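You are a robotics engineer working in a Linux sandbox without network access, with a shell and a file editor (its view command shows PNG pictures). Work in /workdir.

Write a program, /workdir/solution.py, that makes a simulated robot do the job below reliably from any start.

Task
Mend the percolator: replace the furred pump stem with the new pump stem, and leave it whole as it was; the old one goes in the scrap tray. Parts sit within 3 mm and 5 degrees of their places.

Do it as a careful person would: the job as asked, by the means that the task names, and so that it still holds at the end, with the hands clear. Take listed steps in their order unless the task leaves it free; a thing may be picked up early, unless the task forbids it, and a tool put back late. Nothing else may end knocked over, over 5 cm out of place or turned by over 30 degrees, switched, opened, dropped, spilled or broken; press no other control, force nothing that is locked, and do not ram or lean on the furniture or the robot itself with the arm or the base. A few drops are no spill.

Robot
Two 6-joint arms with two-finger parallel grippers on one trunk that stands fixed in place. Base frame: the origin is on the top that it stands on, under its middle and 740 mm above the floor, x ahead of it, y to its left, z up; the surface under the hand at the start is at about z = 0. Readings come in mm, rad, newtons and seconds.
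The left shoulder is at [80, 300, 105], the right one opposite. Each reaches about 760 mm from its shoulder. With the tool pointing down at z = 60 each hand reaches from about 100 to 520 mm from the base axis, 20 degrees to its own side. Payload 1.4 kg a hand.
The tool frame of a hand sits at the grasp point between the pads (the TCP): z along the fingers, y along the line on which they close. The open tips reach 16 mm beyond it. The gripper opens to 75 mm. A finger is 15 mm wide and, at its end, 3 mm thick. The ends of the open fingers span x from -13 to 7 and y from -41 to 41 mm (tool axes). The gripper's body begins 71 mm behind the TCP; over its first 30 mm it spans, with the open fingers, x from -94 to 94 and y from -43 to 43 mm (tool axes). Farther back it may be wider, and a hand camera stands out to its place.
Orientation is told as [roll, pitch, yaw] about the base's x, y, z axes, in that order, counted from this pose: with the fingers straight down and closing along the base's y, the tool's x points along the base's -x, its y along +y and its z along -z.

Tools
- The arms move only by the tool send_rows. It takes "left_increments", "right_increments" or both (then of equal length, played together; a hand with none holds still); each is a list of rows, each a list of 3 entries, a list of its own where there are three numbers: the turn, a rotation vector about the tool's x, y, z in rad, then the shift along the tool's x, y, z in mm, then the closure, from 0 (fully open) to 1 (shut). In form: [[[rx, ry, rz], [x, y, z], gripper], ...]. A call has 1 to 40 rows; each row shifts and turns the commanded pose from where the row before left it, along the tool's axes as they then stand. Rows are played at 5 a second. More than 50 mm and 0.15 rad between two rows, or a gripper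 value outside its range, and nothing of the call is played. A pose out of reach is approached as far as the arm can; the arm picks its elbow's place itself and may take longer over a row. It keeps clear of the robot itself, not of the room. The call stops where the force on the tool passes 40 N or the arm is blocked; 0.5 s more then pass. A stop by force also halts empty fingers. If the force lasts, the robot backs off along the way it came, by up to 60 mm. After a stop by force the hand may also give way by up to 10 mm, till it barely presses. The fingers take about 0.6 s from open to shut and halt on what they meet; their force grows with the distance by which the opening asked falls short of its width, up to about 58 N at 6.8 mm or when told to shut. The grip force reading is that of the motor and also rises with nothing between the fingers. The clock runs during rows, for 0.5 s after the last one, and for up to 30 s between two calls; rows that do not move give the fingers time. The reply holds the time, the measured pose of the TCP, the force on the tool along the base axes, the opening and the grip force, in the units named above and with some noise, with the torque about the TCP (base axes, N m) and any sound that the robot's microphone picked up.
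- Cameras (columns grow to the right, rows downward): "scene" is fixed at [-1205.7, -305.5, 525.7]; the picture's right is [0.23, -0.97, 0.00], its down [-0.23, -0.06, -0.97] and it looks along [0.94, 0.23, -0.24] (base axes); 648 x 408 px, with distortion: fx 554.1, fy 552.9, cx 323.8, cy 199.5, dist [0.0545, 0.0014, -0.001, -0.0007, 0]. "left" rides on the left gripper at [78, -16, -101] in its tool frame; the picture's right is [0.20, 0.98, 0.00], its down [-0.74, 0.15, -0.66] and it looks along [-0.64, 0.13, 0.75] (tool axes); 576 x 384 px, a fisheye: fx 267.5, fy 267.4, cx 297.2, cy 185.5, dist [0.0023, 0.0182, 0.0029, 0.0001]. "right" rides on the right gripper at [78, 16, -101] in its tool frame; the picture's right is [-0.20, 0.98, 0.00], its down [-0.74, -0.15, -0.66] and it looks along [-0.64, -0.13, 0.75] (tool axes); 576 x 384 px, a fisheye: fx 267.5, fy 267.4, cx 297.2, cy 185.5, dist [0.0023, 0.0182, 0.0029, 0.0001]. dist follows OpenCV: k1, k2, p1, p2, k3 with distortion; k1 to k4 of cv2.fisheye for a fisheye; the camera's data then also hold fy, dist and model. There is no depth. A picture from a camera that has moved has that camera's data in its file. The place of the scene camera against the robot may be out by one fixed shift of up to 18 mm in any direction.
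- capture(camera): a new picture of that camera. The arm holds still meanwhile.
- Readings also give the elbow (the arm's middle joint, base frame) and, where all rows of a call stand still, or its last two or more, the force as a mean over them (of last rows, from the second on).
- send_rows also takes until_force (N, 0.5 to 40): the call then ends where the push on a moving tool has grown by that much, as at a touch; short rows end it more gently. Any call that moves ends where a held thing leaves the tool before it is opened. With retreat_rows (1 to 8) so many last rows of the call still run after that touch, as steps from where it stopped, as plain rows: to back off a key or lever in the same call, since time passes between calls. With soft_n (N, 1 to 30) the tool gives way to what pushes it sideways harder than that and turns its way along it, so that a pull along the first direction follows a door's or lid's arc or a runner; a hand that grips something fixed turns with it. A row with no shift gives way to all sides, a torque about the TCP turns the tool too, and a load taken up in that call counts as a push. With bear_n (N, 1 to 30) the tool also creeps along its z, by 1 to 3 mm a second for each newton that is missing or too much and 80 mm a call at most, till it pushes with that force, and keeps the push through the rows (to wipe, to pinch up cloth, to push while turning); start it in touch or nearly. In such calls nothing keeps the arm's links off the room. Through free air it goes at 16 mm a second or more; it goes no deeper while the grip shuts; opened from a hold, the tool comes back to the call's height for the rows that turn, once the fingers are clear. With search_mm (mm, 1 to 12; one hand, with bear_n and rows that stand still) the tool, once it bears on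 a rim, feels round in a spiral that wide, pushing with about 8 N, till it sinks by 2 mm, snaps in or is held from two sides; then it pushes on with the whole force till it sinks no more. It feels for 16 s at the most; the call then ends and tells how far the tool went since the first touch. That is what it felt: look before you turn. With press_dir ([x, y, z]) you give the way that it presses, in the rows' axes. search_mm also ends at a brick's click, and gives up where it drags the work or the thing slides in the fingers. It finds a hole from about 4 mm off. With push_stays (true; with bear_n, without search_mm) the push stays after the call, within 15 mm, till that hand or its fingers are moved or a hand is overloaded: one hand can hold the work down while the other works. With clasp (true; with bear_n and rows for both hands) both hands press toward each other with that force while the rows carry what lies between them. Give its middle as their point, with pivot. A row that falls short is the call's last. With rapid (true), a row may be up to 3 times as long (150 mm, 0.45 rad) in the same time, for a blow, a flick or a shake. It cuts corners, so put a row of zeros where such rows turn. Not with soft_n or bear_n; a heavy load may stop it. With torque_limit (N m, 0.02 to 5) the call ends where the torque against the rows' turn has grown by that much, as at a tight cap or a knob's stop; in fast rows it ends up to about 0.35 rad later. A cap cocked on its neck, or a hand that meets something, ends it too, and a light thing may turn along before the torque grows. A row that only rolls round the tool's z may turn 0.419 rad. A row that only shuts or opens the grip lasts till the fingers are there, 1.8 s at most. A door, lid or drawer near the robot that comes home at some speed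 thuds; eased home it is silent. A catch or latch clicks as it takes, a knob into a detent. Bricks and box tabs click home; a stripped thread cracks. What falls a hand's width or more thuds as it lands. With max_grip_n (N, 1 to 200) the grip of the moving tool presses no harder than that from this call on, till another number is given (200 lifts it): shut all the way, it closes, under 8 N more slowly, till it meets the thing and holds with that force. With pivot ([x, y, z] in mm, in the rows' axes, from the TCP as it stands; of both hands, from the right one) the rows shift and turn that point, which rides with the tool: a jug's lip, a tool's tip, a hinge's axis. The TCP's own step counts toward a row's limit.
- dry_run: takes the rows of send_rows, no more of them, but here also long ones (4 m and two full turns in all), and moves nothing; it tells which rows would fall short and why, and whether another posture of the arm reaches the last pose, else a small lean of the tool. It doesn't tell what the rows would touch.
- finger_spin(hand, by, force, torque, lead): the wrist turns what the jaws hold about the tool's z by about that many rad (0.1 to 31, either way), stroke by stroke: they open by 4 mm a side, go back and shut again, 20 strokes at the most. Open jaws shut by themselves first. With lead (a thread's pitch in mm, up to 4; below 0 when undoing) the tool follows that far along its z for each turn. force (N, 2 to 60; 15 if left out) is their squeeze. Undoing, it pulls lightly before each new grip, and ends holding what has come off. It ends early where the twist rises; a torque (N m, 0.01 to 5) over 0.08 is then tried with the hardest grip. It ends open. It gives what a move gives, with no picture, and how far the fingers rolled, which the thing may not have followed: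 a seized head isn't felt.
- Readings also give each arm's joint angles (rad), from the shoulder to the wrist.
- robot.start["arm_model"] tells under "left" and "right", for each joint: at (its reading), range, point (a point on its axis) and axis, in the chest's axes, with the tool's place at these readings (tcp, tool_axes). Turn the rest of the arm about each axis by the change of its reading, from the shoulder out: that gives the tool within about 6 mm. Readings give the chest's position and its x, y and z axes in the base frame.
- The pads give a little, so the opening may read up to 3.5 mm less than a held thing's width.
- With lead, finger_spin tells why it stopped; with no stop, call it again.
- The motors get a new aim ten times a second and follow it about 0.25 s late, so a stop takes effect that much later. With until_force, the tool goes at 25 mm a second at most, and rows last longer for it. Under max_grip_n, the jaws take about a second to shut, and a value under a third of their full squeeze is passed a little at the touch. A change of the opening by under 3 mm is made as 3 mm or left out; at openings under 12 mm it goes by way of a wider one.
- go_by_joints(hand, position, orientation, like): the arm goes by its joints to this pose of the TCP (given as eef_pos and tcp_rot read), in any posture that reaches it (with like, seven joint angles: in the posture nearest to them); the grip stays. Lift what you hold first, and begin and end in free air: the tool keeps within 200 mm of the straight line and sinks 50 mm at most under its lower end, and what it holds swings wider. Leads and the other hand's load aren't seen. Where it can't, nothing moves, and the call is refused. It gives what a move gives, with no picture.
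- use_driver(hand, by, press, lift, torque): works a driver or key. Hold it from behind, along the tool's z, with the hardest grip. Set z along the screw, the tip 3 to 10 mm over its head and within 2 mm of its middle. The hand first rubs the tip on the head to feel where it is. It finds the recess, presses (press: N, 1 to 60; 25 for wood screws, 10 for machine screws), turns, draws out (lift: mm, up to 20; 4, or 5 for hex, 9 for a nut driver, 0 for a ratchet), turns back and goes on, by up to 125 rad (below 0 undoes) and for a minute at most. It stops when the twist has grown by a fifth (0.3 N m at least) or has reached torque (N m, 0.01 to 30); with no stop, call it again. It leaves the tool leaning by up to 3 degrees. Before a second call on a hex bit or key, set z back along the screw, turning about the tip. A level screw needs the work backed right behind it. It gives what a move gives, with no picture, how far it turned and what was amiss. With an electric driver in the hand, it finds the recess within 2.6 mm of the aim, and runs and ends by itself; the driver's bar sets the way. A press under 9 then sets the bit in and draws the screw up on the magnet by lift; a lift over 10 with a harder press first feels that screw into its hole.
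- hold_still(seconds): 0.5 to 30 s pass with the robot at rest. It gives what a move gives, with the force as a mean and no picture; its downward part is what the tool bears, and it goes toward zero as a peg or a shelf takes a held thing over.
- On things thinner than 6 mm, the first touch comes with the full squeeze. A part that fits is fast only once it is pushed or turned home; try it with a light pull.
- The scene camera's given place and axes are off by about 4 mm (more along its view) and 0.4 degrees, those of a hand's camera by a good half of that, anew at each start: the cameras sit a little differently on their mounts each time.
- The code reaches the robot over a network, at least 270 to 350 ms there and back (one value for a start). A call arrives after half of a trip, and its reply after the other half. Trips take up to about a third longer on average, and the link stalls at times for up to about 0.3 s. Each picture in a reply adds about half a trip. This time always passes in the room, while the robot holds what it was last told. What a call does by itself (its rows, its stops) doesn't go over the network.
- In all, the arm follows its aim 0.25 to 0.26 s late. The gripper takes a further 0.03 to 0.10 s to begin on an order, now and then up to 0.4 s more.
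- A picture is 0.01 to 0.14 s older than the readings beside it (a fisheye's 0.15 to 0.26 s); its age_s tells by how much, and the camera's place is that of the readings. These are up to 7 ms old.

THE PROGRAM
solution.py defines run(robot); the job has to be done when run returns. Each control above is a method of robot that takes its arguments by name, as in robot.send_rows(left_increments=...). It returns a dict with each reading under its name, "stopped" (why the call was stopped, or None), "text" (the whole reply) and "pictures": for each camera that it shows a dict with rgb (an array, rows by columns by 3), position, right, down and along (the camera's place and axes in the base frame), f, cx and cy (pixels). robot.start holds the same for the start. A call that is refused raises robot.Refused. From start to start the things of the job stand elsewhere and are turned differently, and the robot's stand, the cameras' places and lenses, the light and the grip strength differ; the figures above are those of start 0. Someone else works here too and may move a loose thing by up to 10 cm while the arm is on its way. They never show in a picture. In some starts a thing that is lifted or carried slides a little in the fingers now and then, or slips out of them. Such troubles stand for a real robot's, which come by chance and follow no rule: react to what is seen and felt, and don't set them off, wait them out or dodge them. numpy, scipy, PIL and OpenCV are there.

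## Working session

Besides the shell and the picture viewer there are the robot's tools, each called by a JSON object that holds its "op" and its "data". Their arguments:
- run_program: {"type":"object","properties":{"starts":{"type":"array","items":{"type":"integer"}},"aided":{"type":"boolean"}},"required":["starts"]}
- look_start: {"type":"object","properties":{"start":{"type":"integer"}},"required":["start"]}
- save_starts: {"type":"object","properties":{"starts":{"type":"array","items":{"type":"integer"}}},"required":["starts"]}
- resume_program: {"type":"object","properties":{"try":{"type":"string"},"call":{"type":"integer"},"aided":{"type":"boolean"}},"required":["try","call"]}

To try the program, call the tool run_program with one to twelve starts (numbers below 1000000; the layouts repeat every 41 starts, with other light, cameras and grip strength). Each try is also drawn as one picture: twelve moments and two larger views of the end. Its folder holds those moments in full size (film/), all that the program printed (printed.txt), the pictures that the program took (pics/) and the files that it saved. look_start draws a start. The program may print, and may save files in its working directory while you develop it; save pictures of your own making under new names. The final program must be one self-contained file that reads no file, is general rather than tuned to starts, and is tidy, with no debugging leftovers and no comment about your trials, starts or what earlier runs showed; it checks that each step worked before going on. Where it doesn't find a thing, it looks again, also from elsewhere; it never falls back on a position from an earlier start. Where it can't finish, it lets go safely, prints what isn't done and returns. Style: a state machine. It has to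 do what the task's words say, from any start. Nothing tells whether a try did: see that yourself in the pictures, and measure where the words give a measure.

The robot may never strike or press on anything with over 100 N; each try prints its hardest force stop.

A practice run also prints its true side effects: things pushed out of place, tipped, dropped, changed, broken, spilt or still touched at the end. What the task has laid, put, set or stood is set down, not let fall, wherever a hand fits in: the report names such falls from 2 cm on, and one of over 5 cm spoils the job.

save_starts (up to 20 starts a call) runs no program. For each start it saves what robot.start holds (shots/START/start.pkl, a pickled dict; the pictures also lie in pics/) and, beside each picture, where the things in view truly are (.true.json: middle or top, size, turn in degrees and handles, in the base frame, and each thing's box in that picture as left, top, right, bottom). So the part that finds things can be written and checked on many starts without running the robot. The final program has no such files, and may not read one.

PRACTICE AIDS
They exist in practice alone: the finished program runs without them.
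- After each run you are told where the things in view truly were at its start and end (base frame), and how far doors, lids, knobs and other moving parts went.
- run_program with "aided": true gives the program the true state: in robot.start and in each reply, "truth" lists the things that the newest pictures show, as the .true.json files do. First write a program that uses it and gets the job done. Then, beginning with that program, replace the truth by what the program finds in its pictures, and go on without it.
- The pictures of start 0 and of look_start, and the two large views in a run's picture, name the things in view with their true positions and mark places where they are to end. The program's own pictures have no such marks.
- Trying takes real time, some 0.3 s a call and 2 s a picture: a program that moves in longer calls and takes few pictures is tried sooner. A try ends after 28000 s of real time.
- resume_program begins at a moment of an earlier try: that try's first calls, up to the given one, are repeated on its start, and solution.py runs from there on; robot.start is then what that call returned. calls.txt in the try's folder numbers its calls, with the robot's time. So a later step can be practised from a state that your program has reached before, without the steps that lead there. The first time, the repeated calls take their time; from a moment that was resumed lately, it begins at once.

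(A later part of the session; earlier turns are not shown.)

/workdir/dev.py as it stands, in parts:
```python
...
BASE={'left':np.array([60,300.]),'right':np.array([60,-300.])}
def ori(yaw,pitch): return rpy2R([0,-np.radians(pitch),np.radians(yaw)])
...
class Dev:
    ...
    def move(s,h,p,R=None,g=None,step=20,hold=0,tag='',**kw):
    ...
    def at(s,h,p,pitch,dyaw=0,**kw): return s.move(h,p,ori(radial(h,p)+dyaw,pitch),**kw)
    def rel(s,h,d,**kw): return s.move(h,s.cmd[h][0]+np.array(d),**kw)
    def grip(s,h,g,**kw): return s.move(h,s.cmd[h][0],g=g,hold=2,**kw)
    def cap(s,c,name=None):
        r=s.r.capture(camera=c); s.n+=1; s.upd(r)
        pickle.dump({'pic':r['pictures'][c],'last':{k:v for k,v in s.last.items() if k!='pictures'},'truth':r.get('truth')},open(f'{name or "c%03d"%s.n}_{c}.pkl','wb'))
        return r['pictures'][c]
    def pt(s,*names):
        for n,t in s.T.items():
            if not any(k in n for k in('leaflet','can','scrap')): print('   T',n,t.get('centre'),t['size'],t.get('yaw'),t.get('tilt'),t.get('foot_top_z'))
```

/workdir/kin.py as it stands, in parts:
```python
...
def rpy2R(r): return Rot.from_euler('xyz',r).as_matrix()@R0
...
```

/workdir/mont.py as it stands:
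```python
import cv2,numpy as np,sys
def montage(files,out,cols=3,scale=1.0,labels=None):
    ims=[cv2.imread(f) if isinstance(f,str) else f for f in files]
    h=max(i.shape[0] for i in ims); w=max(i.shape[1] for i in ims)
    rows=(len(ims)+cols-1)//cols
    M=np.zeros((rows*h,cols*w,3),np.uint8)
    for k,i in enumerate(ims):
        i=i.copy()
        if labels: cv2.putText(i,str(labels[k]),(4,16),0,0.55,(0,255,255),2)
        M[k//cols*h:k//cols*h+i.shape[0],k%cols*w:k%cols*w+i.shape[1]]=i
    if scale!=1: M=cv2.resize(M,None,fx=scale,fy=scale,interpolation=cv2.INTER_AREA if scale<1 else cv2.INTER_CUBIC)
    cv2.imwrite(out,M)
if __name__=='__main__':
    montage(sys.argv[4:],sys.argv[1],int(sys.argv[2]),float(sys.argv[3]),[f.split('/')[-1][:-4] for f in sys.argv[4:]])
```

```bash
cd /workdir; head -22 runs/006_start2/printed.txt | cut -c1-330; cat > show.py <<'E'
import sys,pickle,glob
from mont import *
def load(f):
    d=pickle.load(open(f,'rb')); i=d['pic']['rgb'][:,:,::-1]
    return np.ascontiguousarray(i[::-1,::-1] if d['pic']['model']=='fisheye' else i)
if __name__=='__main__':
    run=glob.glob('runs/%03d_*'%int(sys.argv[1]))[0]
    N=sys.argv[4:]
    montage([load(f'{run}/{n}.pkl') for n in N],'v/m.png',int(sys.argv[2]),float(sys.argv[3]),N)
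E
python3 show.py 6 3 1 a2_left a3_left a4_left a5_left a5_scene a6_left
```

```text
1  l t 1.7 cmd [380. 290. 215.] [ -0.  -25.   -1.8] meas [379.1, 289.3, 215.6] [ -0.1 -24.6  -1.6] F [1.7, 0.1, -0.5] w 75.0 0.0 
2  l t 5.0 cmd [257.3  93.9 215. ] [  0.  -25.  -46.2] meas [255.3, 92.6, 214.3] [  0.1 -24.9 -46.5] F [-0.8, 0.9, -0.9] w 75.0 0.0 
4  l t 6.9 cmd [285.  65. 190.] [  0.  -25.  -46.2] meas [282.3, 66.3, 189.2] [  0.1 -24.8 -46.4] F [-0.1, 0.1, -0.3] w 75.0 0.0 
6  l t 9.0 cmd [285.  65. 158.] [  0.  -25.  -46.2] meas [283.9, 64.9, 158.4] [  0.  -25.  -46.4] F [0.2, 0.2, 7.2] w 74.9 0.1 
8  l t 14.2 cmd [285.  65. 158.] [  0.  -25.  -46.2] meas [286.1, 59.8, 161.8] [ -0.7 -26.4 -46.4] F [-2.3, 0.0, 7.3] w 28.4 15.6 
10  l t 18.2 cmd [285.  65. 218.] [  0.  -25.  -46.2] meas [281.6, 67.9, 214.2] [  0.  -23.6 -46.5] F [0.2, -0.7, -4.6] w 28.3 15.8 
   T percolator pot [282.0, 71.0, 114.0] [199.0, 116.0, 125.0] -61.0 2 [47.0, 181.0]
   T new pump stem [74.0, -111.0, 69.0] [60.0, 60.0, 137.0] 42.0 0 [0.0, 137.0]
   T percolator lid [282.0, 74.0, 194.0] [108.0, 108.0, 47.0] -61.0 2 [168.0, 220.0]
   T spreader plate [281.0, 75.0, 174.0] [88.0, 88.0, 15.0] -61.0 2 [164.0, 184.0]
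   T furred pump stem [280.0, 76.0, 124.0] [60.0, 60.0, 137.0] -61.0 2 [54.0, 194.0]
13  l t 23.7 cmd [380. 300. 218.] [  0. -25.   0.] meas [376.8, 298.7, 213.6] [  0.1 -23.5  -0.1] F [-1.2, 0.9, -5.6] w 28.3 16.2 
14  l t 26.1 cmd [380. 300.  60.] [  0. -25.   0.] meas [369.8, 299.1, 159.1] [ -0.2 -25.    0.1] F [-2.5, -1.3, 4.3] w 28.4 16.2 stopped in row 6 (left hand): the force on the tool passed its limit at 75 N (the readings are from after the stop); the commanded pose is now the measured one stops so far: 1, the hardest at 75 N sto
15  l t 27.4 cmd [369.8 299.1 129.1] [ -0.2 -25.    0.1] meas [369.9, 299.1, 160.1] [ -0.1 -25.   -0.1] F [-0.9, -1.0, 0.8] w 28.4 16.2 stopped in row 2 (left hand): the force on the tool changed by as much as was asked; the commanded pose now lies on the row's line, as far along as the tool got stops so far: 1, the hardest at 7
   T percolator pot [374.0, 296.0, 63.0] [199.0, 116.0, 125.0] -14.0 0 [0.0, 126.0]
   T new pump stem [74.0, -111.0, 69.0] [60.0, 60.0, 137.0] 42.0 0 [0.0, 137.0]
   T percolator lid [369.0, 298.0, 143.0] [108.0, 108.0, 47.0] -14.0 0 [119.0, 167.0]
   T spreader plate [369.0, 298.0, 123.0] [88.0, 88.0, 15.0] -14.0 0 [115.0, 130.0]
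   T furred pump stem [369.0, 298.0, 73.0] [60.0, 60.0, 137.0] -14.0 0 [4.0, 141.0]
18  l t 30.6 cmd [369.9 299.1 160.1] [ -0.1 -25.   -0.1] meas [370.1, 298.8, 160.5] [ -0.1 -25.1  -0.1] F [0.2, 0.0, -0.7] w 74.8 0.0  stops so far: 1, the hardest at 75 N
19  l t 32.9 cmd [369.9 299.1 330.1] [ -0.1 -25.   -0.1] meas [369.5, 299.9, 279.5] [ -0.1 -24.8   0. ] F [0.2, -0.2, -1.0] w 74.8 0.1  left hand out of reach, approached as far as the arm can: row 7 (row 7: joint 4 at its end (1 is at the shoulder); short by 15.0 mm and 0.0 rad) stops so far: 1, the hardest at 75 N
20  l t 36.5 cmd [298.8  50.6 200. ] [ -0.  -20.  -46.2] meas [299.0, 49.0, 199.8] [ -0.1 -19.8 -45.8] F [-0.5, 0.2, -1.1] w 74.8 0.0  stops so far: 1, the hardest at 75 N
```

View /workdir/v/m.png

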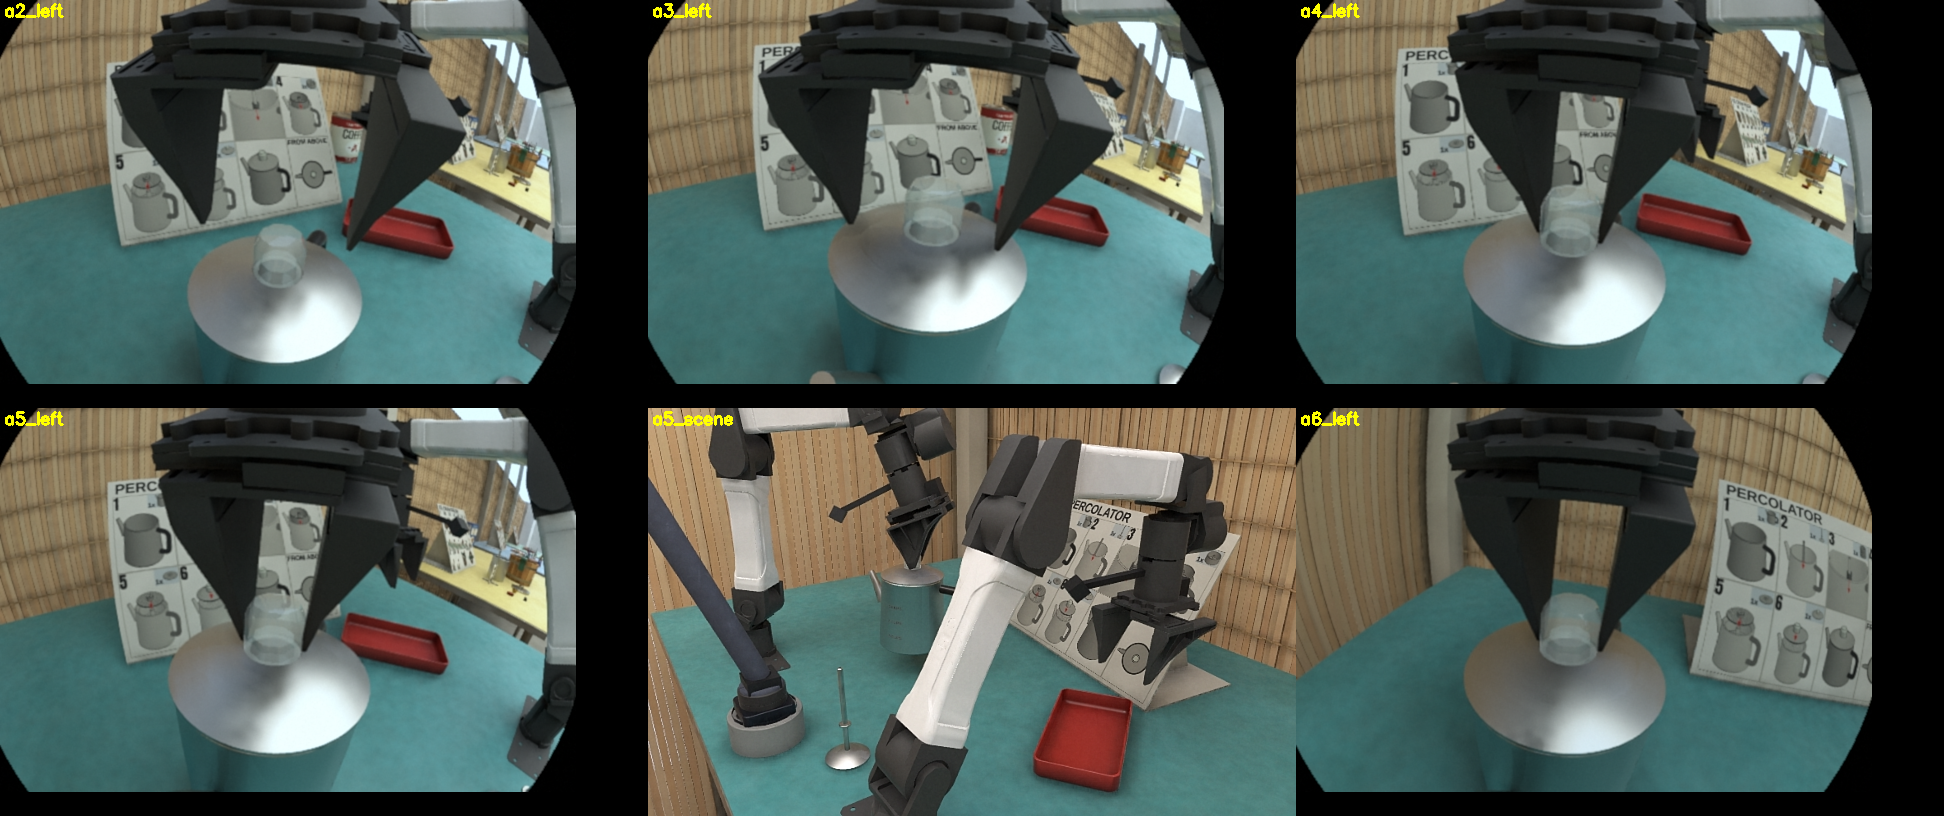

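```bash
cd /workdir; cat > solution.py <<'E'
import sys; sys.path.insert(0,'/workdir')
from dev import *
def run(robot):
    D=Dev(robot); h='left'; r='right'
    c=np.array([285,65,0.]); Z=np.array([0,0,1.])
    u=np.r_[c[:2]-BASE[h],0];u/=np.linalg.norm(u)
    a=np.radians(-61); hd=np.array([np.cos(a),np.sin(a),0])
    D.at(r,[380,-290,215],25)
    D.at(r,c+[-20,-110,190],20); D.cap(r,'b0')
    D.move(r,c+130*hd+150*Z,ori(119,25)); D.cap(r,'b1')
    D.move(r,c+96*hd+100*Z,ori(119,25),step=10); D.cap(r,'b2')
    D.grip(r,1,max_grip_n=30); D.cap(r,'b3')
    D.at(h,[380,290,215],25)
    D.at(h,c-40*u+215*Z,25)
    D.at(h,c+164*Z,25,step=10); D.cap(h,'a3')
    D.grip(h,1,max_grip_n=30); D.cap(r,'b4')
    for k in range(8):
        D.rel(h,[0,0,5],step=2.5); print('      R',D.last['right_eef_pos'],D.last['right_contact_force'])
    D.cap(r,'b5'); D.cap('scene','a5'); D.pt()
    D.rel(h,[0,0,30],step=8); D.cap(h,'a5'); D.cap(r,'b6'); D.pt()
E
```

```text
(no output)
```

{"op": "run_program", "data": {"starts": [2], "aided": true}}

```text
start 2: the program ran to its end; ended at 42 s after 28 calls; force stops 0; side effects: perc lid is still touched; perc pot is still touched; picture: runs/007_start2/film.png
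truly, at the start (base frame, mm): percolator pot middle [288.0, 59.0, 63.0], turned -61.0 degrees; new pump stem middle [74.0, -111.0, 69.0], turned 42.0 degrees; percolator lid middle [285.0, 65.0, 143.0], turned -61.0 degrees; perc scrap top [367.0, -269.0, 4.0], turned 36.0 degrees; scrap tray middle [367.0, -269.0, 14.0], turned 36.0 degrees; percolator leaflet middle [620.0, -65.0, 133.0], turned -97.0 degrees; coffee can middle [720.0, -500.0, 70.0], turned -100.0 degrees
truly, at the end (base frame, mm): percolator pot middle [290.0, 61.0, 64.0], turned -62.0 degrees; new pump stem middle [74.0, -111.0, 69.0], turned 42.0 degrees; grounds basket middle [288.0, 66.0, 97.0], turned -62.0 degrees; spreader plate middle [289.0, 67.0, 124.0], turned -62.0 degrees; percolator lid middle [286.0, 71.0, 212.0], turned -61.0 degrees; furred pump stem middle [287.0, 66.0, 74.0], turned -62.0 degrees; perc scrap top [367.0, -269.0, 4.0], turned 36.0 degrees; scrap tray middle [367.0, -269.0, 14.0], turned 36.0 degrees; percolator leaflet middle [620.0, -65.0, 133.0], turned -97.0 degrees
w 28.3 26.5 
16  l t 29.5 cmd [285.  65. 169.] [  0.  -25.  -46.2] meas [283.9, 65.4, 168.4] [ -0.2 -25.1 -46.3] F [0.9, 0.6, -1.5] w 28.3 26.2  heard: pop
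      R [333.6, -17.4, 101.5] [0.0, 0.6, 0.9]
17  l t 30.8 cmd [285.  65. 174.] [  0.  -25.  -46.2] meas [284.1, 65.7, 173.4] [ -0.2 -25.1 -46.3] F [-0.3, 0.6, -0.3] w 28.3 26.3 
      R [333.6, -17.3, 101.5] [1.4, 0.0, -0.2]
18  l t 32.0 cmd [285.  65. 179.] [  0.  -25.  -46.2] meas [283.9, 64.6, 179.1] [  0.  -25.2 -46.5] F [-0.6, 1.1, -1.4] w 28.3 26.6 
      R [333.6, -17.3, 101.5] [0.2, 0.8, 0.2]
19  l t 33.3 cmd [285.  65. 184.] [  0.  -25.  -46.2] meas [284.0, 64.2, 184.1] [  0.  -25.1 -46.5] F [-0.7, 0.1, -1.1] w 28.3 26.1 
      R [333.7, -17.3, 101.5] [0.2, 0.5, 0.9]
20  l t 34.5 cmd [285.  65. 189.] [  0.  -25.  -46.2] meas [283.9, 64.8, 188.4] [  0.  -25.1 -46.4] F [-0.5, 0.1, -1.0] w 28.3 26.2 
      R [333.7, -17.3, 101.5] [0.4, -0.4, 0.2]
21  l t 35.8 cmd [285.  65. 194.] [  0.  -25.  -46.2] meas [284.7, 64.0, 194.4] [  0.  -25.2 -46.4] F [0.1, 0.2, -2.1] w 28.3 25.7 
      R [333.7, -17.3, 101.5] [0.8, -0.9, 0.4]
22  l t 37.0 cmd [285.  65. 199.] [  0.  -25.  -46.2] meas [284.4, 65.3, 199.8] [  0.  -25.2 -46.3] F [-0.1, 0.3, -1.5] w 28.3 25.7 
      R [333.7, -17.3, 101.5] [0.6, 0.1, 1.0]
23  l t 38.3 cmd [285.  65. 204.] [  0.  -25.  -46.2] meas [283.9, 63.9, 204.9] [  0.  -25.2 -46.5] F [0.1, 0.3, -0.7] w 28.3 25.5 
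      R [333.7, -17.3, 101.5] [0.6, 0.6, -0.4]
   T percolator pot [290.0, 60.0, 64.0] [199.0, 116.0, 125.0] -62.0 2 [0.0, 129.0]
   T new pump stem [74.0, -111.0, 69.0] [60.0, 60.0, 137.0] 42.0 0 [0.0, 137.0]
   T percolator lid [289.0, 65.0, 185.0] [108.0, 108.0, 47.0] -62.0 1 [160.0, 210.0]
   T spreader plate [289.0, 66.0, 124.0] [88.0, 88.0, 15.0] -62.0 2 [115.0, 133.0]
   T furred pump stem [287.0, 66.0, 74.0] [60.0, 60.0, 137.0] -62.0 2 [5.0, 144.0]
26  l t 40.9 cmd [285.  65. 234.] [  0.  -25.  -46.2] meas [282.5, 69.2, 232.1] [  0.4 -23.5 -46.5] F [-2.4, 2.2, -2.4] w 28.3 25.9 
   T percolator pot [290.0, 61.0, 64.0] [199.0, 116.0, 125.0] -62.0 2 [0.0, 129.0]
   T new pump stem [74.0, -111.0, 69.0] [60.0, 60.0, 137.0] 42.0 0 [0.0, 137.0]
   T percolator lid [286.0, 71.0, 212.0] [108.0, 108.0, 47.0] -61.0 11 [176.0, 247.0]
   T spreader plate [289.0, 67.0, 124.0] [88.0, 88.0, 15.0] -62.0 2 [115.0, 133.0]
   T furred pump stem [287.0, 66.0, 74.0] [60.0, 60.0, 137.0] -62.0 2 [5.0, 144.0]
   T grounds basket [288.0, 66.0, 97.0] [87.0, 87.0, 40.0] -62.0 2 [75.0, 118.0]
```

```bash
cd /workdir; head -10 runs/007_start2/printed.txt | cut -c1-330; python3 show.py 7 3 1 b0_right b1_right b3_right b5_right b6_right a5_left
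```

```text
1  r t 1.7 cmd [ 380. -290.  215.] [  0.  -25.    1.8] meas [379.3, -290.5, 215.3] [  0.1 -24.4   1.7] F [-0.6, -0.5, -1.3] w 75.0 0.1 
2  r t 5.5 cmd [265. -45. 190.] [ -0.  -20.   51.2] meas [263.7, -46.5, 190.2] [  0.1 -20.2  50.9] F [0.7, 0.3, 1.0] w 75.0 0.0 
4  r t 8.8 cmd [348.  -48.7 150. ] [  0. -25. 119.] meas [347.2, -47.5, 151.5] [-1.000e-01 -2.490e+01  1.191e+02] F [-2.3, -1.3, -1.1] w 75.0 0.1 
6  r t 11.6 cmd [331.5 -19.  100. ] [  0. -25. 119.] meas [330.7, -18.8, 101.7] [  0.  -25.1 119.2] F [1.2, 0.0, 0.4] w 75.0 0.2 
8  r t 15.9 cmd [331.5 -19.  100. ] [  0. -25. 119.] meas [333.2, -17.7, 101.2] [ -0.9 -24.9 119.8] F [0.3, -0.7, 1.2] w 14.8 30.4 
10  l t 18.4 cmd [380. 290. 215.] [ -0.  -25.   -1.8] meas [380.8, 289.0, 213.9] [  0.2 -24.8  -1.7] F [0.6, -0.2, 0.2] w 75.0 0.0 
11  l t 21.6 cmd [257.3  93.9 215. ] [  0.  -25.  -46.2] meas [257.2, 91.8, 215.4] [ -0.2 -24.9 -46.3] F [0.2, 0.7, -2.0] w 75.0 0.1 
12  l t 23.9 cmd [285.  65. 164.] [  0.  -25.  -46.2] meas [285.1, 66.8, 164.7] [ -0.2 -24.8 -46. ] F [-0.6, 0.0, 0.8] w 75.0 0.1 
14  l t 27.8 cmd [285.  65. 164.] [  0.  -25.  -46.2] meas [284.5, 65.5, 164.3] [ -0.4 -25.2 -46.2] F [0.3, -1.2, 3.0] w 28.3 26.5 
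16  l t 29.5 cmd [285.  65. 169.] [  0.  -25.  -46.2] meas [283.9, 65.4, 168.4] [ -0.2 -25.1 -46.3] F [0.9, 0.6, -1.5] w 28.3 26.2  heard: pop
```

View /workdir/v/m.png

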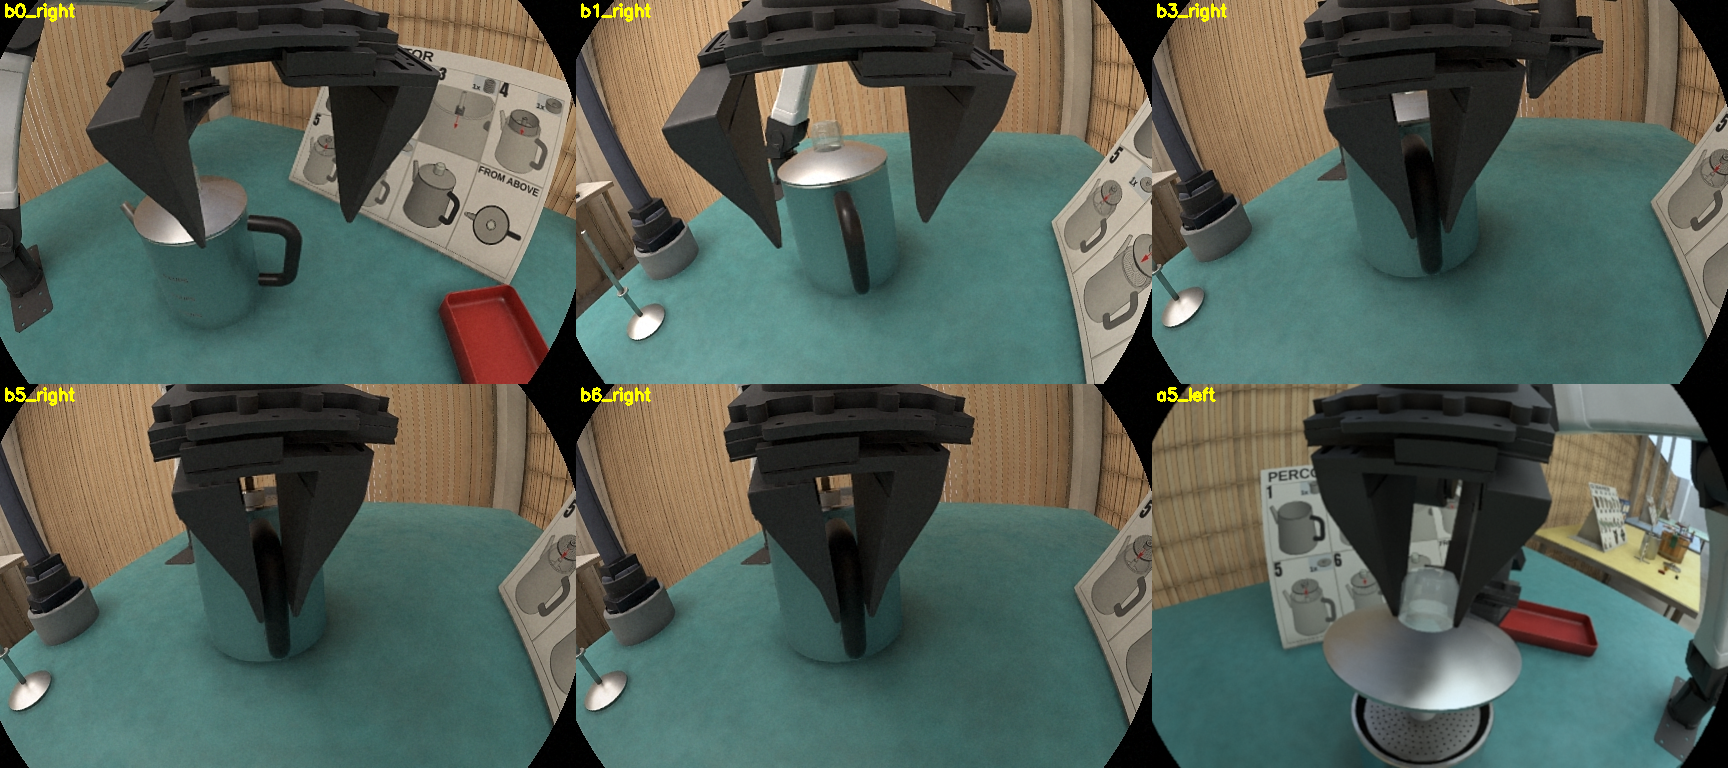

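```bash
cd /workdir; ls runs/007_start2/film; python3 -c "
from mont import *
import glob
F=sorted(glob.glob('runs/007_start2/film/*'))
i=cv2.imread(F[-1]);print(i.shape)
j=cv2.imread('shots/20/pics/000_scene.png')[100:330,60:320]
k=cv2.imread('shots/24/pics/000_scene.png')[0:130,330:500]
montage([cv2.resize(i[0:300,150:450],None,fx=2,fy=2),cv2.resize(j,None,fx=2.4,fy=2.4),cv2.resize(k,None,fx=3.5,fy=3.5)],'v/m.png',3,1)"
```

```text
00_0s.png
01_5s.png
02_5s.png
03_12s.png
04_18s.png
05_24s.png
06_24s.png
07_30s.png
08_35s.png
09_39s.png
10_39s.png
11_42s.png
(400, 640, 3)
```

View /workdir/v/m.png

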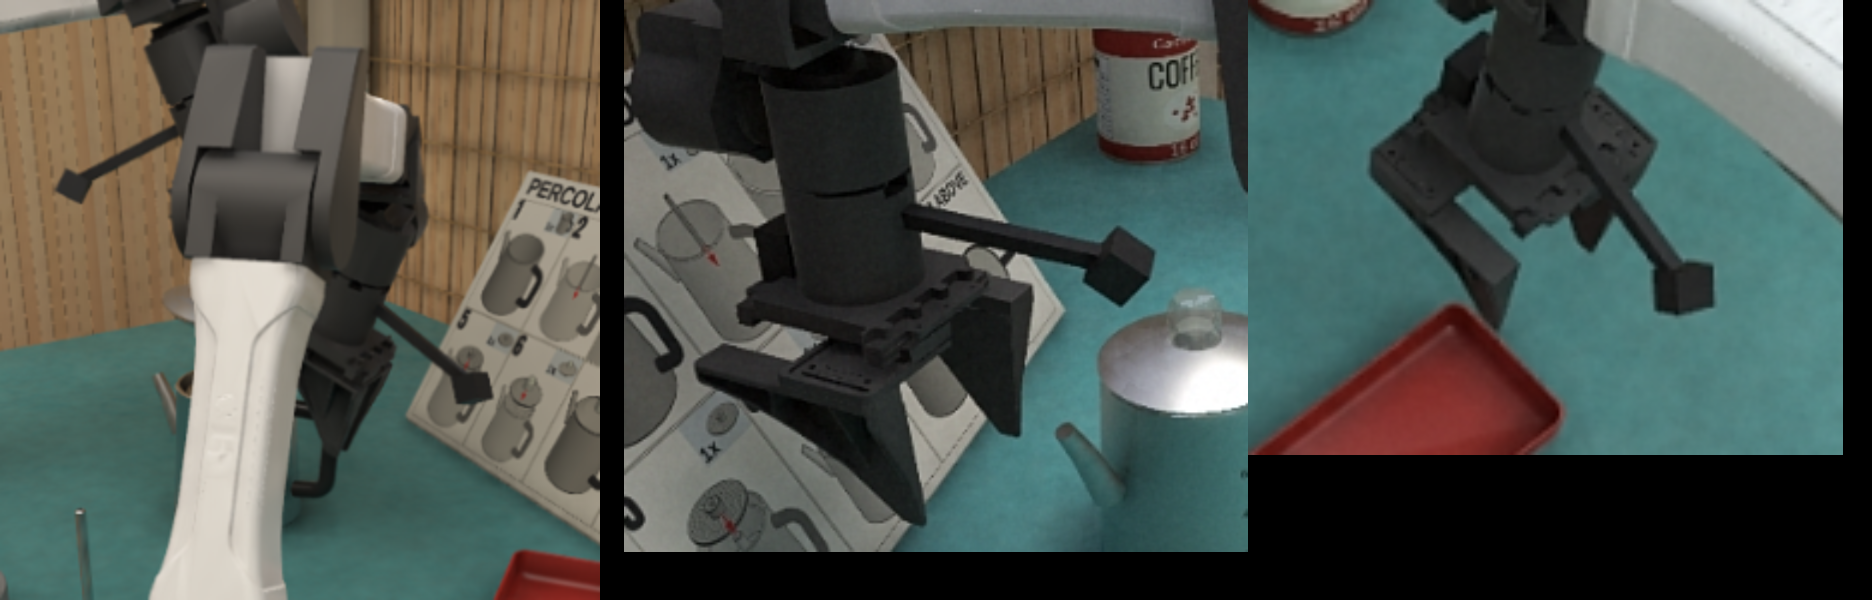

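```bash
cd /workdir; cat > cam.py <<'E'
import numpy as np, cv2
class Cam:
    def __init__(s,p):
        s.p=np.array(p['position'],float); M=np.array([p['right'],p['down'],p['along']],float).T
        U,_,V=np.linalg.svd(M); s.R=U@V
        s.f=np.array([p['f'],p.get('fy',p['f'])]); s.c=np.array([p['cx'],p['cy']]); s.k=np.array(p['dist'],float); s.fish=p['model']=='fisheye'
        s.rgb=p.get('rgb')
    def projc(s,X):
        x,y,z=X[...,0],X[...,1],X[...,2]; k=s.k
        if s.fish:
            r=np.hypot(x,y)+1e-9; t=np.arctan2(r,z); t2=t*t
            d=t*(1+t2*(k[0]+t2*(k[1]+t2*(k[2]+t2*k[3]))))/r
            return np.stack([x*d,y*d],-1)*s.f+s.c
        x=x/z;y=y/z;r2=x*x+y*y;d=1+r2*(k[0]+r2*(k[1]+r2*k[4]))
        return np.stack([x*d+2*k[2]*x*y+k[3]*(r2+2*x*x),y*d+k[2]*(r2+2*y*y)+2*k[3]*x*y],-1)*s.f+s.c
    def proj(s,X): return s.projc((np.asarray(X,float)-s.p)@s.R)
    def rayc(s,uv):
        m=(np.asarray(uv,float)-s.c)/s.f;k=s.k
        if s.fish:
            d=np.linalg.norm(m,axis=-1)+1e-12;t=d.copy()
            for _ in range(8):
                t2=t*t;t=d/(1+t2*(k[0]+t2*(k[1]+t2*(k[2]+t2*k[3]))))
            return np.concatenate([m*(np.sin(t)/d)[...,None],np.cos(t)[...,None]],-1)
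        x=m.copy()
        for _ in range(8):
            x=x+m-(s.projc(np.concatenate([x,np.ones_like(x[...,:1])],-1))-s.c)/s.f
        v=np.concatenate([x,np.ones_like(x[...,:1])],-1);return v/np.linalg.norm(v,axis=-1,keepdims=True)
    def ray(s,uv): return s.rayc(uv)@s.R.T
    def onz(s,uv,z):
        d=s.ray(uv);return s.p+d*((z-s.p[2])/d[...,2])[...,None]
def circ(c,r,n=72,ax=(0,0,1)):
    ax=np.array(ax,float);ax/=np.linalg.norm(ax);a=np.cross(ax,[0,1,0]);a/=np.linalg.norm(a);b=np.cross(ax,a)
    t=np.linspace(0,2*np.pi,n,endpoint=False)[:,None];return np.array(c)+r*(np.cos(t)*a+np.sin(t)*b)
E
python3 -c "
from mont import *
from cam import *
from kin import *
out=[]
for s,h in [(20,'left'),(4,'left'),(2,'right'),(15,'left')]:
    d=pickle.load(open(f'shots/{s}/start.pkl','rb'));C=Cam(d['pictures']['scene']);k=3
    im=cv2.resize(C.rgb[:,:,::-1],None,fx=k,fy=k,interpolation=cv2.INTER_CUBIC)
    im=(255*(im/255.)**0.55).astype(np.uint8)
    p=np.array(d[h+'_eef_pos']);R=rpy2R(d[h+'_tcp_rot'])
    P=lambda v:tuple(((C.proj(p+R@np.array(v))+.5)*k).astype(int))
    for (a,b),col in [((94,43),(0,255,255)),((43,94),(255,0,255))]:
        c=[(a,b,-71),(a,-b,-71),(-a,-b,-71),(-a,b,-71)]
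        for i in range(4): cv2.line(im,P(c[i]),P(c[i-1]),col,1)
    for v in [(0,38,16),(0,-38,16),(78,-16 if h=='left' else 16,-101)]: cv2.circle(im,P(v),4,(0,0,255),-1)
    x,y=P((0,0,-71));x=max(x-330,0);y=max(y-270,0);out.append(im[y:y+540,x:x+660])
montage(out,'v/m.png',2)
"
```

```text
(no output)
```

View /workdir/v/m.png

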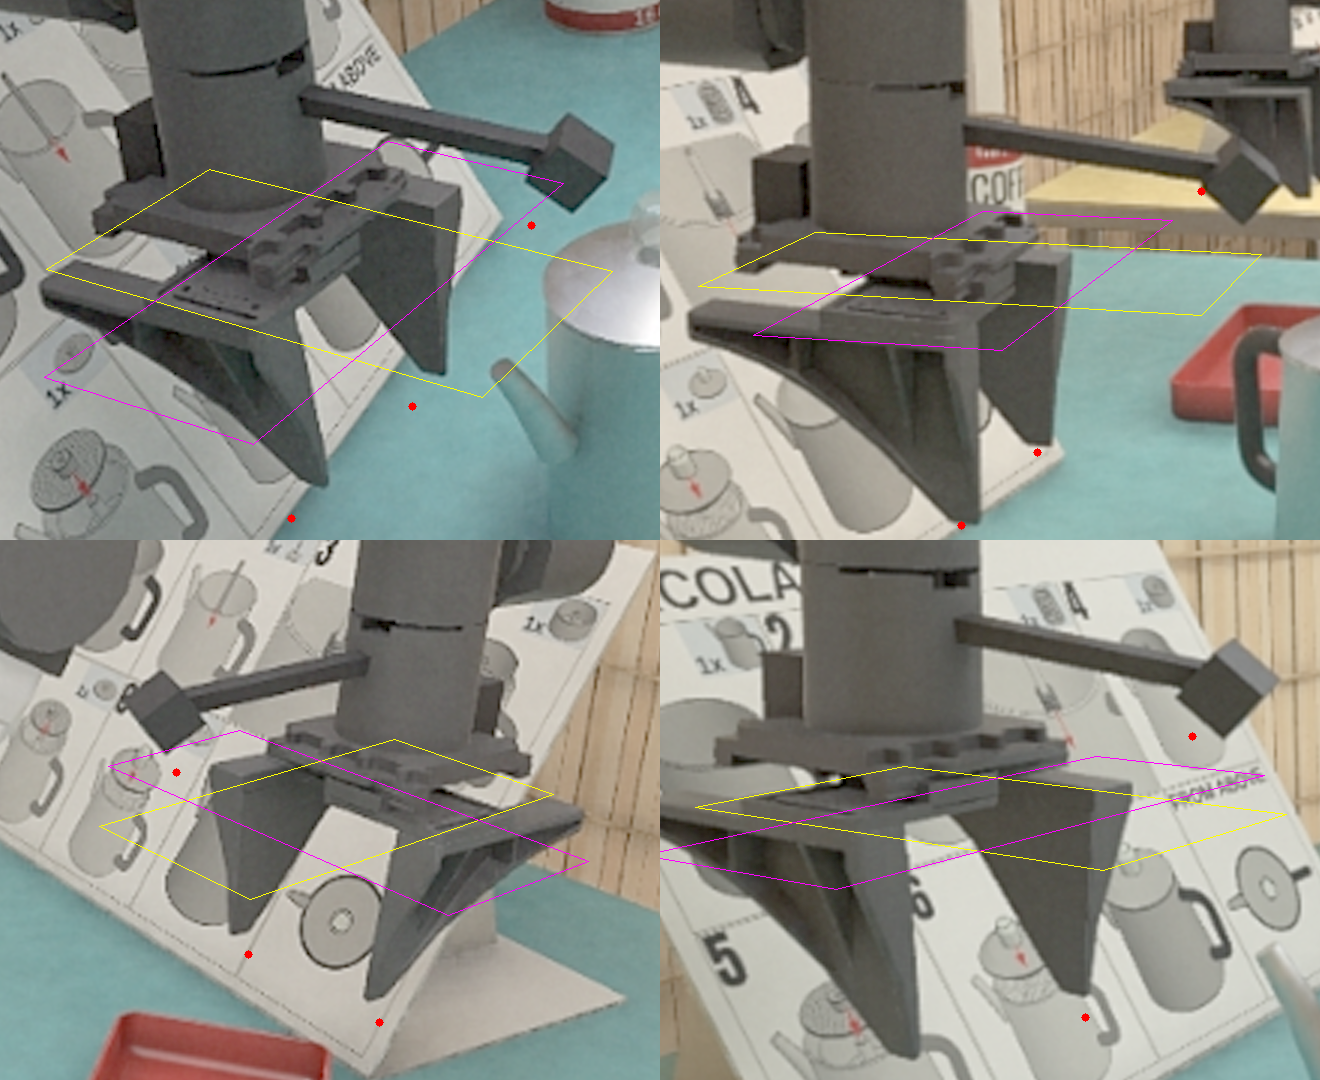

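```bash
cd /workdir; cat > solution.py <<'E'
import sys; sys.path.insert(0,'/workdir')
from dev import *
def run(robot):
    D=Dev(robot); h='left'; r='right'
    c=np.array([288,66,0.]); Z=np.array([0,0,1.])
    u=np.r_[c[:2]-BASE[h],0];u/=np.linalg.norm(u)
    a=np.radians(-61); hd=np.array([np.cos(a),np.sin(a),0])
    D.grip(r,0.4)
    D.move(r,c+150*hd+120*Z,step=10)
    D.at(r,c+[-60,-130,190],20,g=0)
    D.rel(h,[0,0,30],step=8); D.cap(r,'b6')
    q=np.array([330,340,0.])
    D.at(h,q+218*Z,25)
    D.at(h,q+70*Z,25)
    D.rel(h,[0,0,-40],step=3,until_force=5); D.cap(h,'a6');D.pt()
    D.grip(h,0)
    D.rel(h,[0,0,170]); D.cap(h,'a6b')
    D.at(h,c+20*u+200*Z,20); D.cap(h,'a7'); D.cap('scene','a7')
    D.at(h,c+30*u+165*Z,5); D.cap(h,'a8')
    D.at(h,c+165*Z,25); D.cap(h,'a9'); D.pt()
    D.at(h,c+170*Z-60*u,25);
    v=np.r_[c[:2]-BASE[r],0];v/=np.linalg.norm(v)
    D.at(h,c+215*Z-150*u,25);
    D.at(r,c+30*v+165*Z,5); D.cap(r,'b7')
    D.at(r,c+10*v+165*Z,30); D.cap(r,'b8')
E
```

```text
(no output)
```

{"op": "resume_program", "data": {"try": "runs/007_start2", "call": 19, "aided": true}}

```text
start 2: the program ran to its end; ended at 75 s after 25 calls; force stops 0; side effects: none; picture: runs/008_start2/film.png
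truly, at the start (base frame, mm): percolator pot middle [288.0, 59.0, 63.0], turned -61.0 degrees; new pump stem middle [74.0, -111.0, 69.0], turned 42.0 degrees; percolator lid middle [285.0, 65.0, 143.0], turned -61.0 degrees; perc scrap top [367.0, -269.0, 4.0], turned 36.0 degrees; scrap tray middle [367.0, -269.0, 14.0], turned 36.0 degrees; percolator leaflet middle [620.0, -65.0, 133.0], turned -97.0 degrees; coffee can middle [720.0, -500.0, 70.0], turned -100.0 degrees
truly, at the end (base frame, mm): percolator pot middle [287.0, 60.0, 63.0], turned -63.0 degrees; new pump stem middle [74.0, -111.0, 69.0], turned 42.0 degrees; grounds basket middle [284.0, 65.0, 95.0], turned -63.0 degrees; spreader plate middle [284.0, 65.0, 122.0], turned -63.0 degrees; percolator lid middle [334.0, 339.0, 24.0], turned -7.0 degrees; furred pump stem middle [284.0, 65.0, 73.0], turned -63.0 degrees; perc scrap top [367.0, -269.0, 4.0], turned 36.0 degrees; percolator leaflet middle [620.0, -65.0, 133.0], turned -97.0 degrees; scrap tray middle [367.0, -269.0, 14.0], turned 36.0 degrees
asked; the commanded pose now lies on the row's line, as far along as the tool got stopped in row 12 (left hand): the force on the tool changed by as much as was asked; the commanded pose now lies on the row's line, as far along as the tool got
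   T percolator pot [287.0, 60.0, 63.0] [199.0, 116.0, 125.0] -63.0 0 [0.0, 125.0]
   T new pump stem [74.0, -111.0, 69.0] [60.0, 60.0, 137.0] 42.0 0 [0.0, 137.0]
   T percolator lid [334.0, 339.0, 24.0] [108.0, 108.0, 47.0] -7.0 0 [0.0, 48.0]
   T spreader plate [284.0, 65.0, 122.0] [88.0, 88.0, 15.0] -63.0 0 [115.0, 130.0]
   T furred pump stem [284.0, 65.0, 73.0] [60.0, 60.0, 137.0] -63.0 0 [4.0, 141.0]
10  l t 53.8 cmd [327.8 340.2  42. ] [  0.2 -24.6   8.5] meas [328.7, 340.2, 41.7] [  0.4 -24.7   8.4] F [0.2, 0.1, 0.1] w 75.0 0.0 
11  l t 56.4 cmd [327.8 340.2 212. ] [  0.2 -24.6   8.5] meas [328.5, 340.1, 212.2] [  0.3 -25.    8.5] F [0.0, -0.1, -0.6] w 75.0 0.0 
13  l t 60.8 cmd [302.   51.7 200. ] [ -0.  -20.  -45.7] meas [304.0, 53.8, 200.6] [ -0.1 -20.5 -45.5] F [-0.6, 1.2, -1.8] w 75.0 0.0 
16  l t 63.5 cmd [308.9  44.5 165. ] [  0.   -5.  -45.7] meas [311.6, 45.2, 166.4] [  0.1  -5.3 -45.7] F [-1.5, 1.7, -1.4] w 75.0 0.1 
18  l t 65.4 cmd [288.  66. 165.] [  0.  -25.  -45.7] meas [290.1, 67.9, 165.6] [  0.2 -24.8 -45.4] F [1.0, -1.0, 1.3] w 75.0 0.0 
   T percolator pot [287.0, 60.0, 63.0] [199.0, 116.0, 125.0] -63.0 0 [0.0, 125.0]
   T new pump stem [74.0, -111.0, 69.0] [60.0, 60.0, 137.0] 42.0 0 [0.0, 137.0]
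   T percolator lid [334.0, 339.0, 24.0] [108.0, 108.0, 47.0] -7.0 0 [0.0, 47.0]
   T spreader plate [284.0, 65.0, 122.0] [88.0, 88.0, 15.0] -63.0 0 [115.0, 130.0]
   T furred pump stem [284.0, 65.0, 73.0] [60.0, 60.0, 137.0] -63.0 0 [4.0, 141.0]
   T grounds basket [284.0, 65.0, 95.0] [87.0, 87.0, 40.0] -63.0 0 [75.0, 115.0]
20  l t 67.7 cmd [246.1 109.  170. ] [  0.  -25.  -45.7] meas [248.9, 110.7, 170.8] [  0.1 -25.1 -45.4] F [1.4, -0.7, 0.2] w 75.0 0.1 
21  l t 69.7 cmd [183.3 173.4 215. ] [  0.  -25.  -45.7] meas [186.7, 173.2, 213.8] [  0.  -25.  -45.4] F [0.4, 0.4, -0.2] w 75.0 0.0 
22  r t 72.0 cmd [303.9  91.5 165. ] [ 0.  -5.  58.1] meas [283.0, 46.0, 171.4] [  0.6 -12.3  56.8] F [-0.5, -0.7, -1.9] w 74.8 0.1  right hand out of reach, approached as far as the arm can: row 7 (row 7: joint 4 at its end (1 is at the shoulder); short by 20.0 mm and 0.035 rad)
24  r t 73.9 cmd [293.3  74.5 165. ] [  0.  -30.   58.1] meas [287.1, 63.1, 162.9] [  0.1 -27.4  57.8] F [0.2, 1.3, 0.4] w 74.8 0.1
```

```bash
cd /workdir; cat > zoom.py <<'E'
import sys,glob
from show import *
# usage: zoom.py run cols k  name:x0:y0:w:h ...
run=glob.glob('runs/%03d_*'%int(sys.argv[1]))[0];k=float(sys.argv[3]);O=[];L=[]
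for a in sys.argv[4:]:
    n,*b=a.split(':');x,y,w,h=map(int,b)
    O.append(cv2.resize(load(f'{run}/{n}.pkl')[y:y+h,x:x+w],None,fx=k,fy=k,interpolation=cv2.INTER_CUBIC));L.append(n)
montage(O,'v/m.png',int(sys.argv[2]),1,L)
E
python3 zoom.py 8 3 2.4 a7_left:160:180:250:204 a8_left:160:180:250:204 a9_left:160:180:250:204 b7_right:140:150:250:204 b8_right:140:150:250:204 b6_right:140:120:250:204
```

```text
(no output)
```

View /workdir/v/m.png

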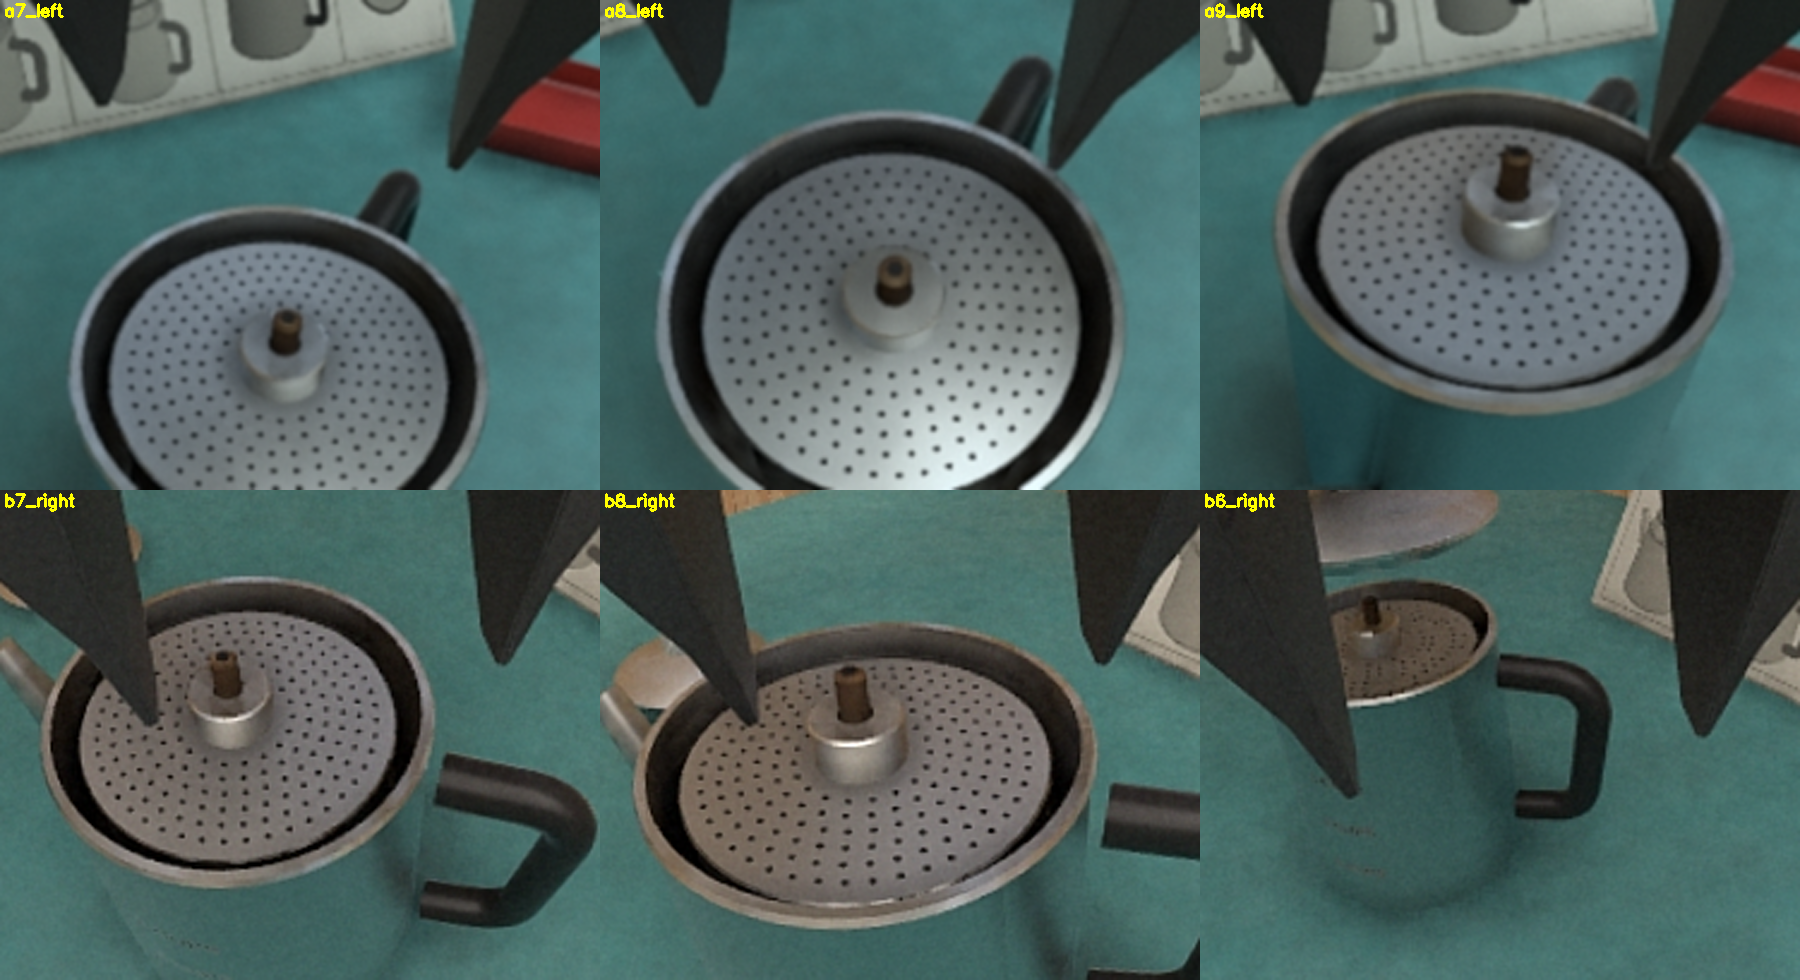

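```bash
cd /workdir; cat > fit.py <<'E'
import numpy as np, cv2, pickle, glob
from cam import *
from kin import *
from scipy.optimize import least_squares
from scipy.ndimage import map_coordinates
def L(run,n):
    d=pickle.load(open(glob.glob('runs/%03d_*'%run)[0]+f'/{n}.pkl','rb'));C=Cam(d['pic']);C.d=d;return C
def unrot(x,y): return np.array([575-x,383-y],float)
E
python3 -c "
from fit import *
for n,uv in [('a7_left',(288/2.4+160-.3,316/2.4+180-.3)),('a8_left',((895-600)/2.4+160-.3,266/2.4+180-.3)),('a9_left',((1516-1200)/2.4+160-.3,153/2.4+180-.3)),('b7_right',(223/2.4+140-.3,(657-490)/2.4+150-.3)),('b8_right',((850-600)/2.4+140-.3,(673-490)/2.4+150-.3))]:
    C=L(8,n);u=unrot(*uv);print(n,C.p,u.round(1),C.proj([284,65,141]).round(1),C.onz(u,141).round(1))
"

```

```text
a7_left [215.  119.1 267.9] [295.3  71.6] [303.8  61.4] [287.6  56.8 141. ]
a8_left [237.9  95.4 259.7] [292.4  92.5] [302.6  86.1] [284.2  59.  141. ]
a9_left [197.6 136.3 224.3] [283.6 139.6] [292.1 128. ] [290.4  54.6 141. ]
b7_right [217.1 -27.2 252.3] [342.4 163.7] [315.7 148.7] [281.2  87.9 141. ]
b8_right [212.5 -26.1 215.5] [331.1 157. ] [300.7 134.6] [288.7  98.2 141. ]
```

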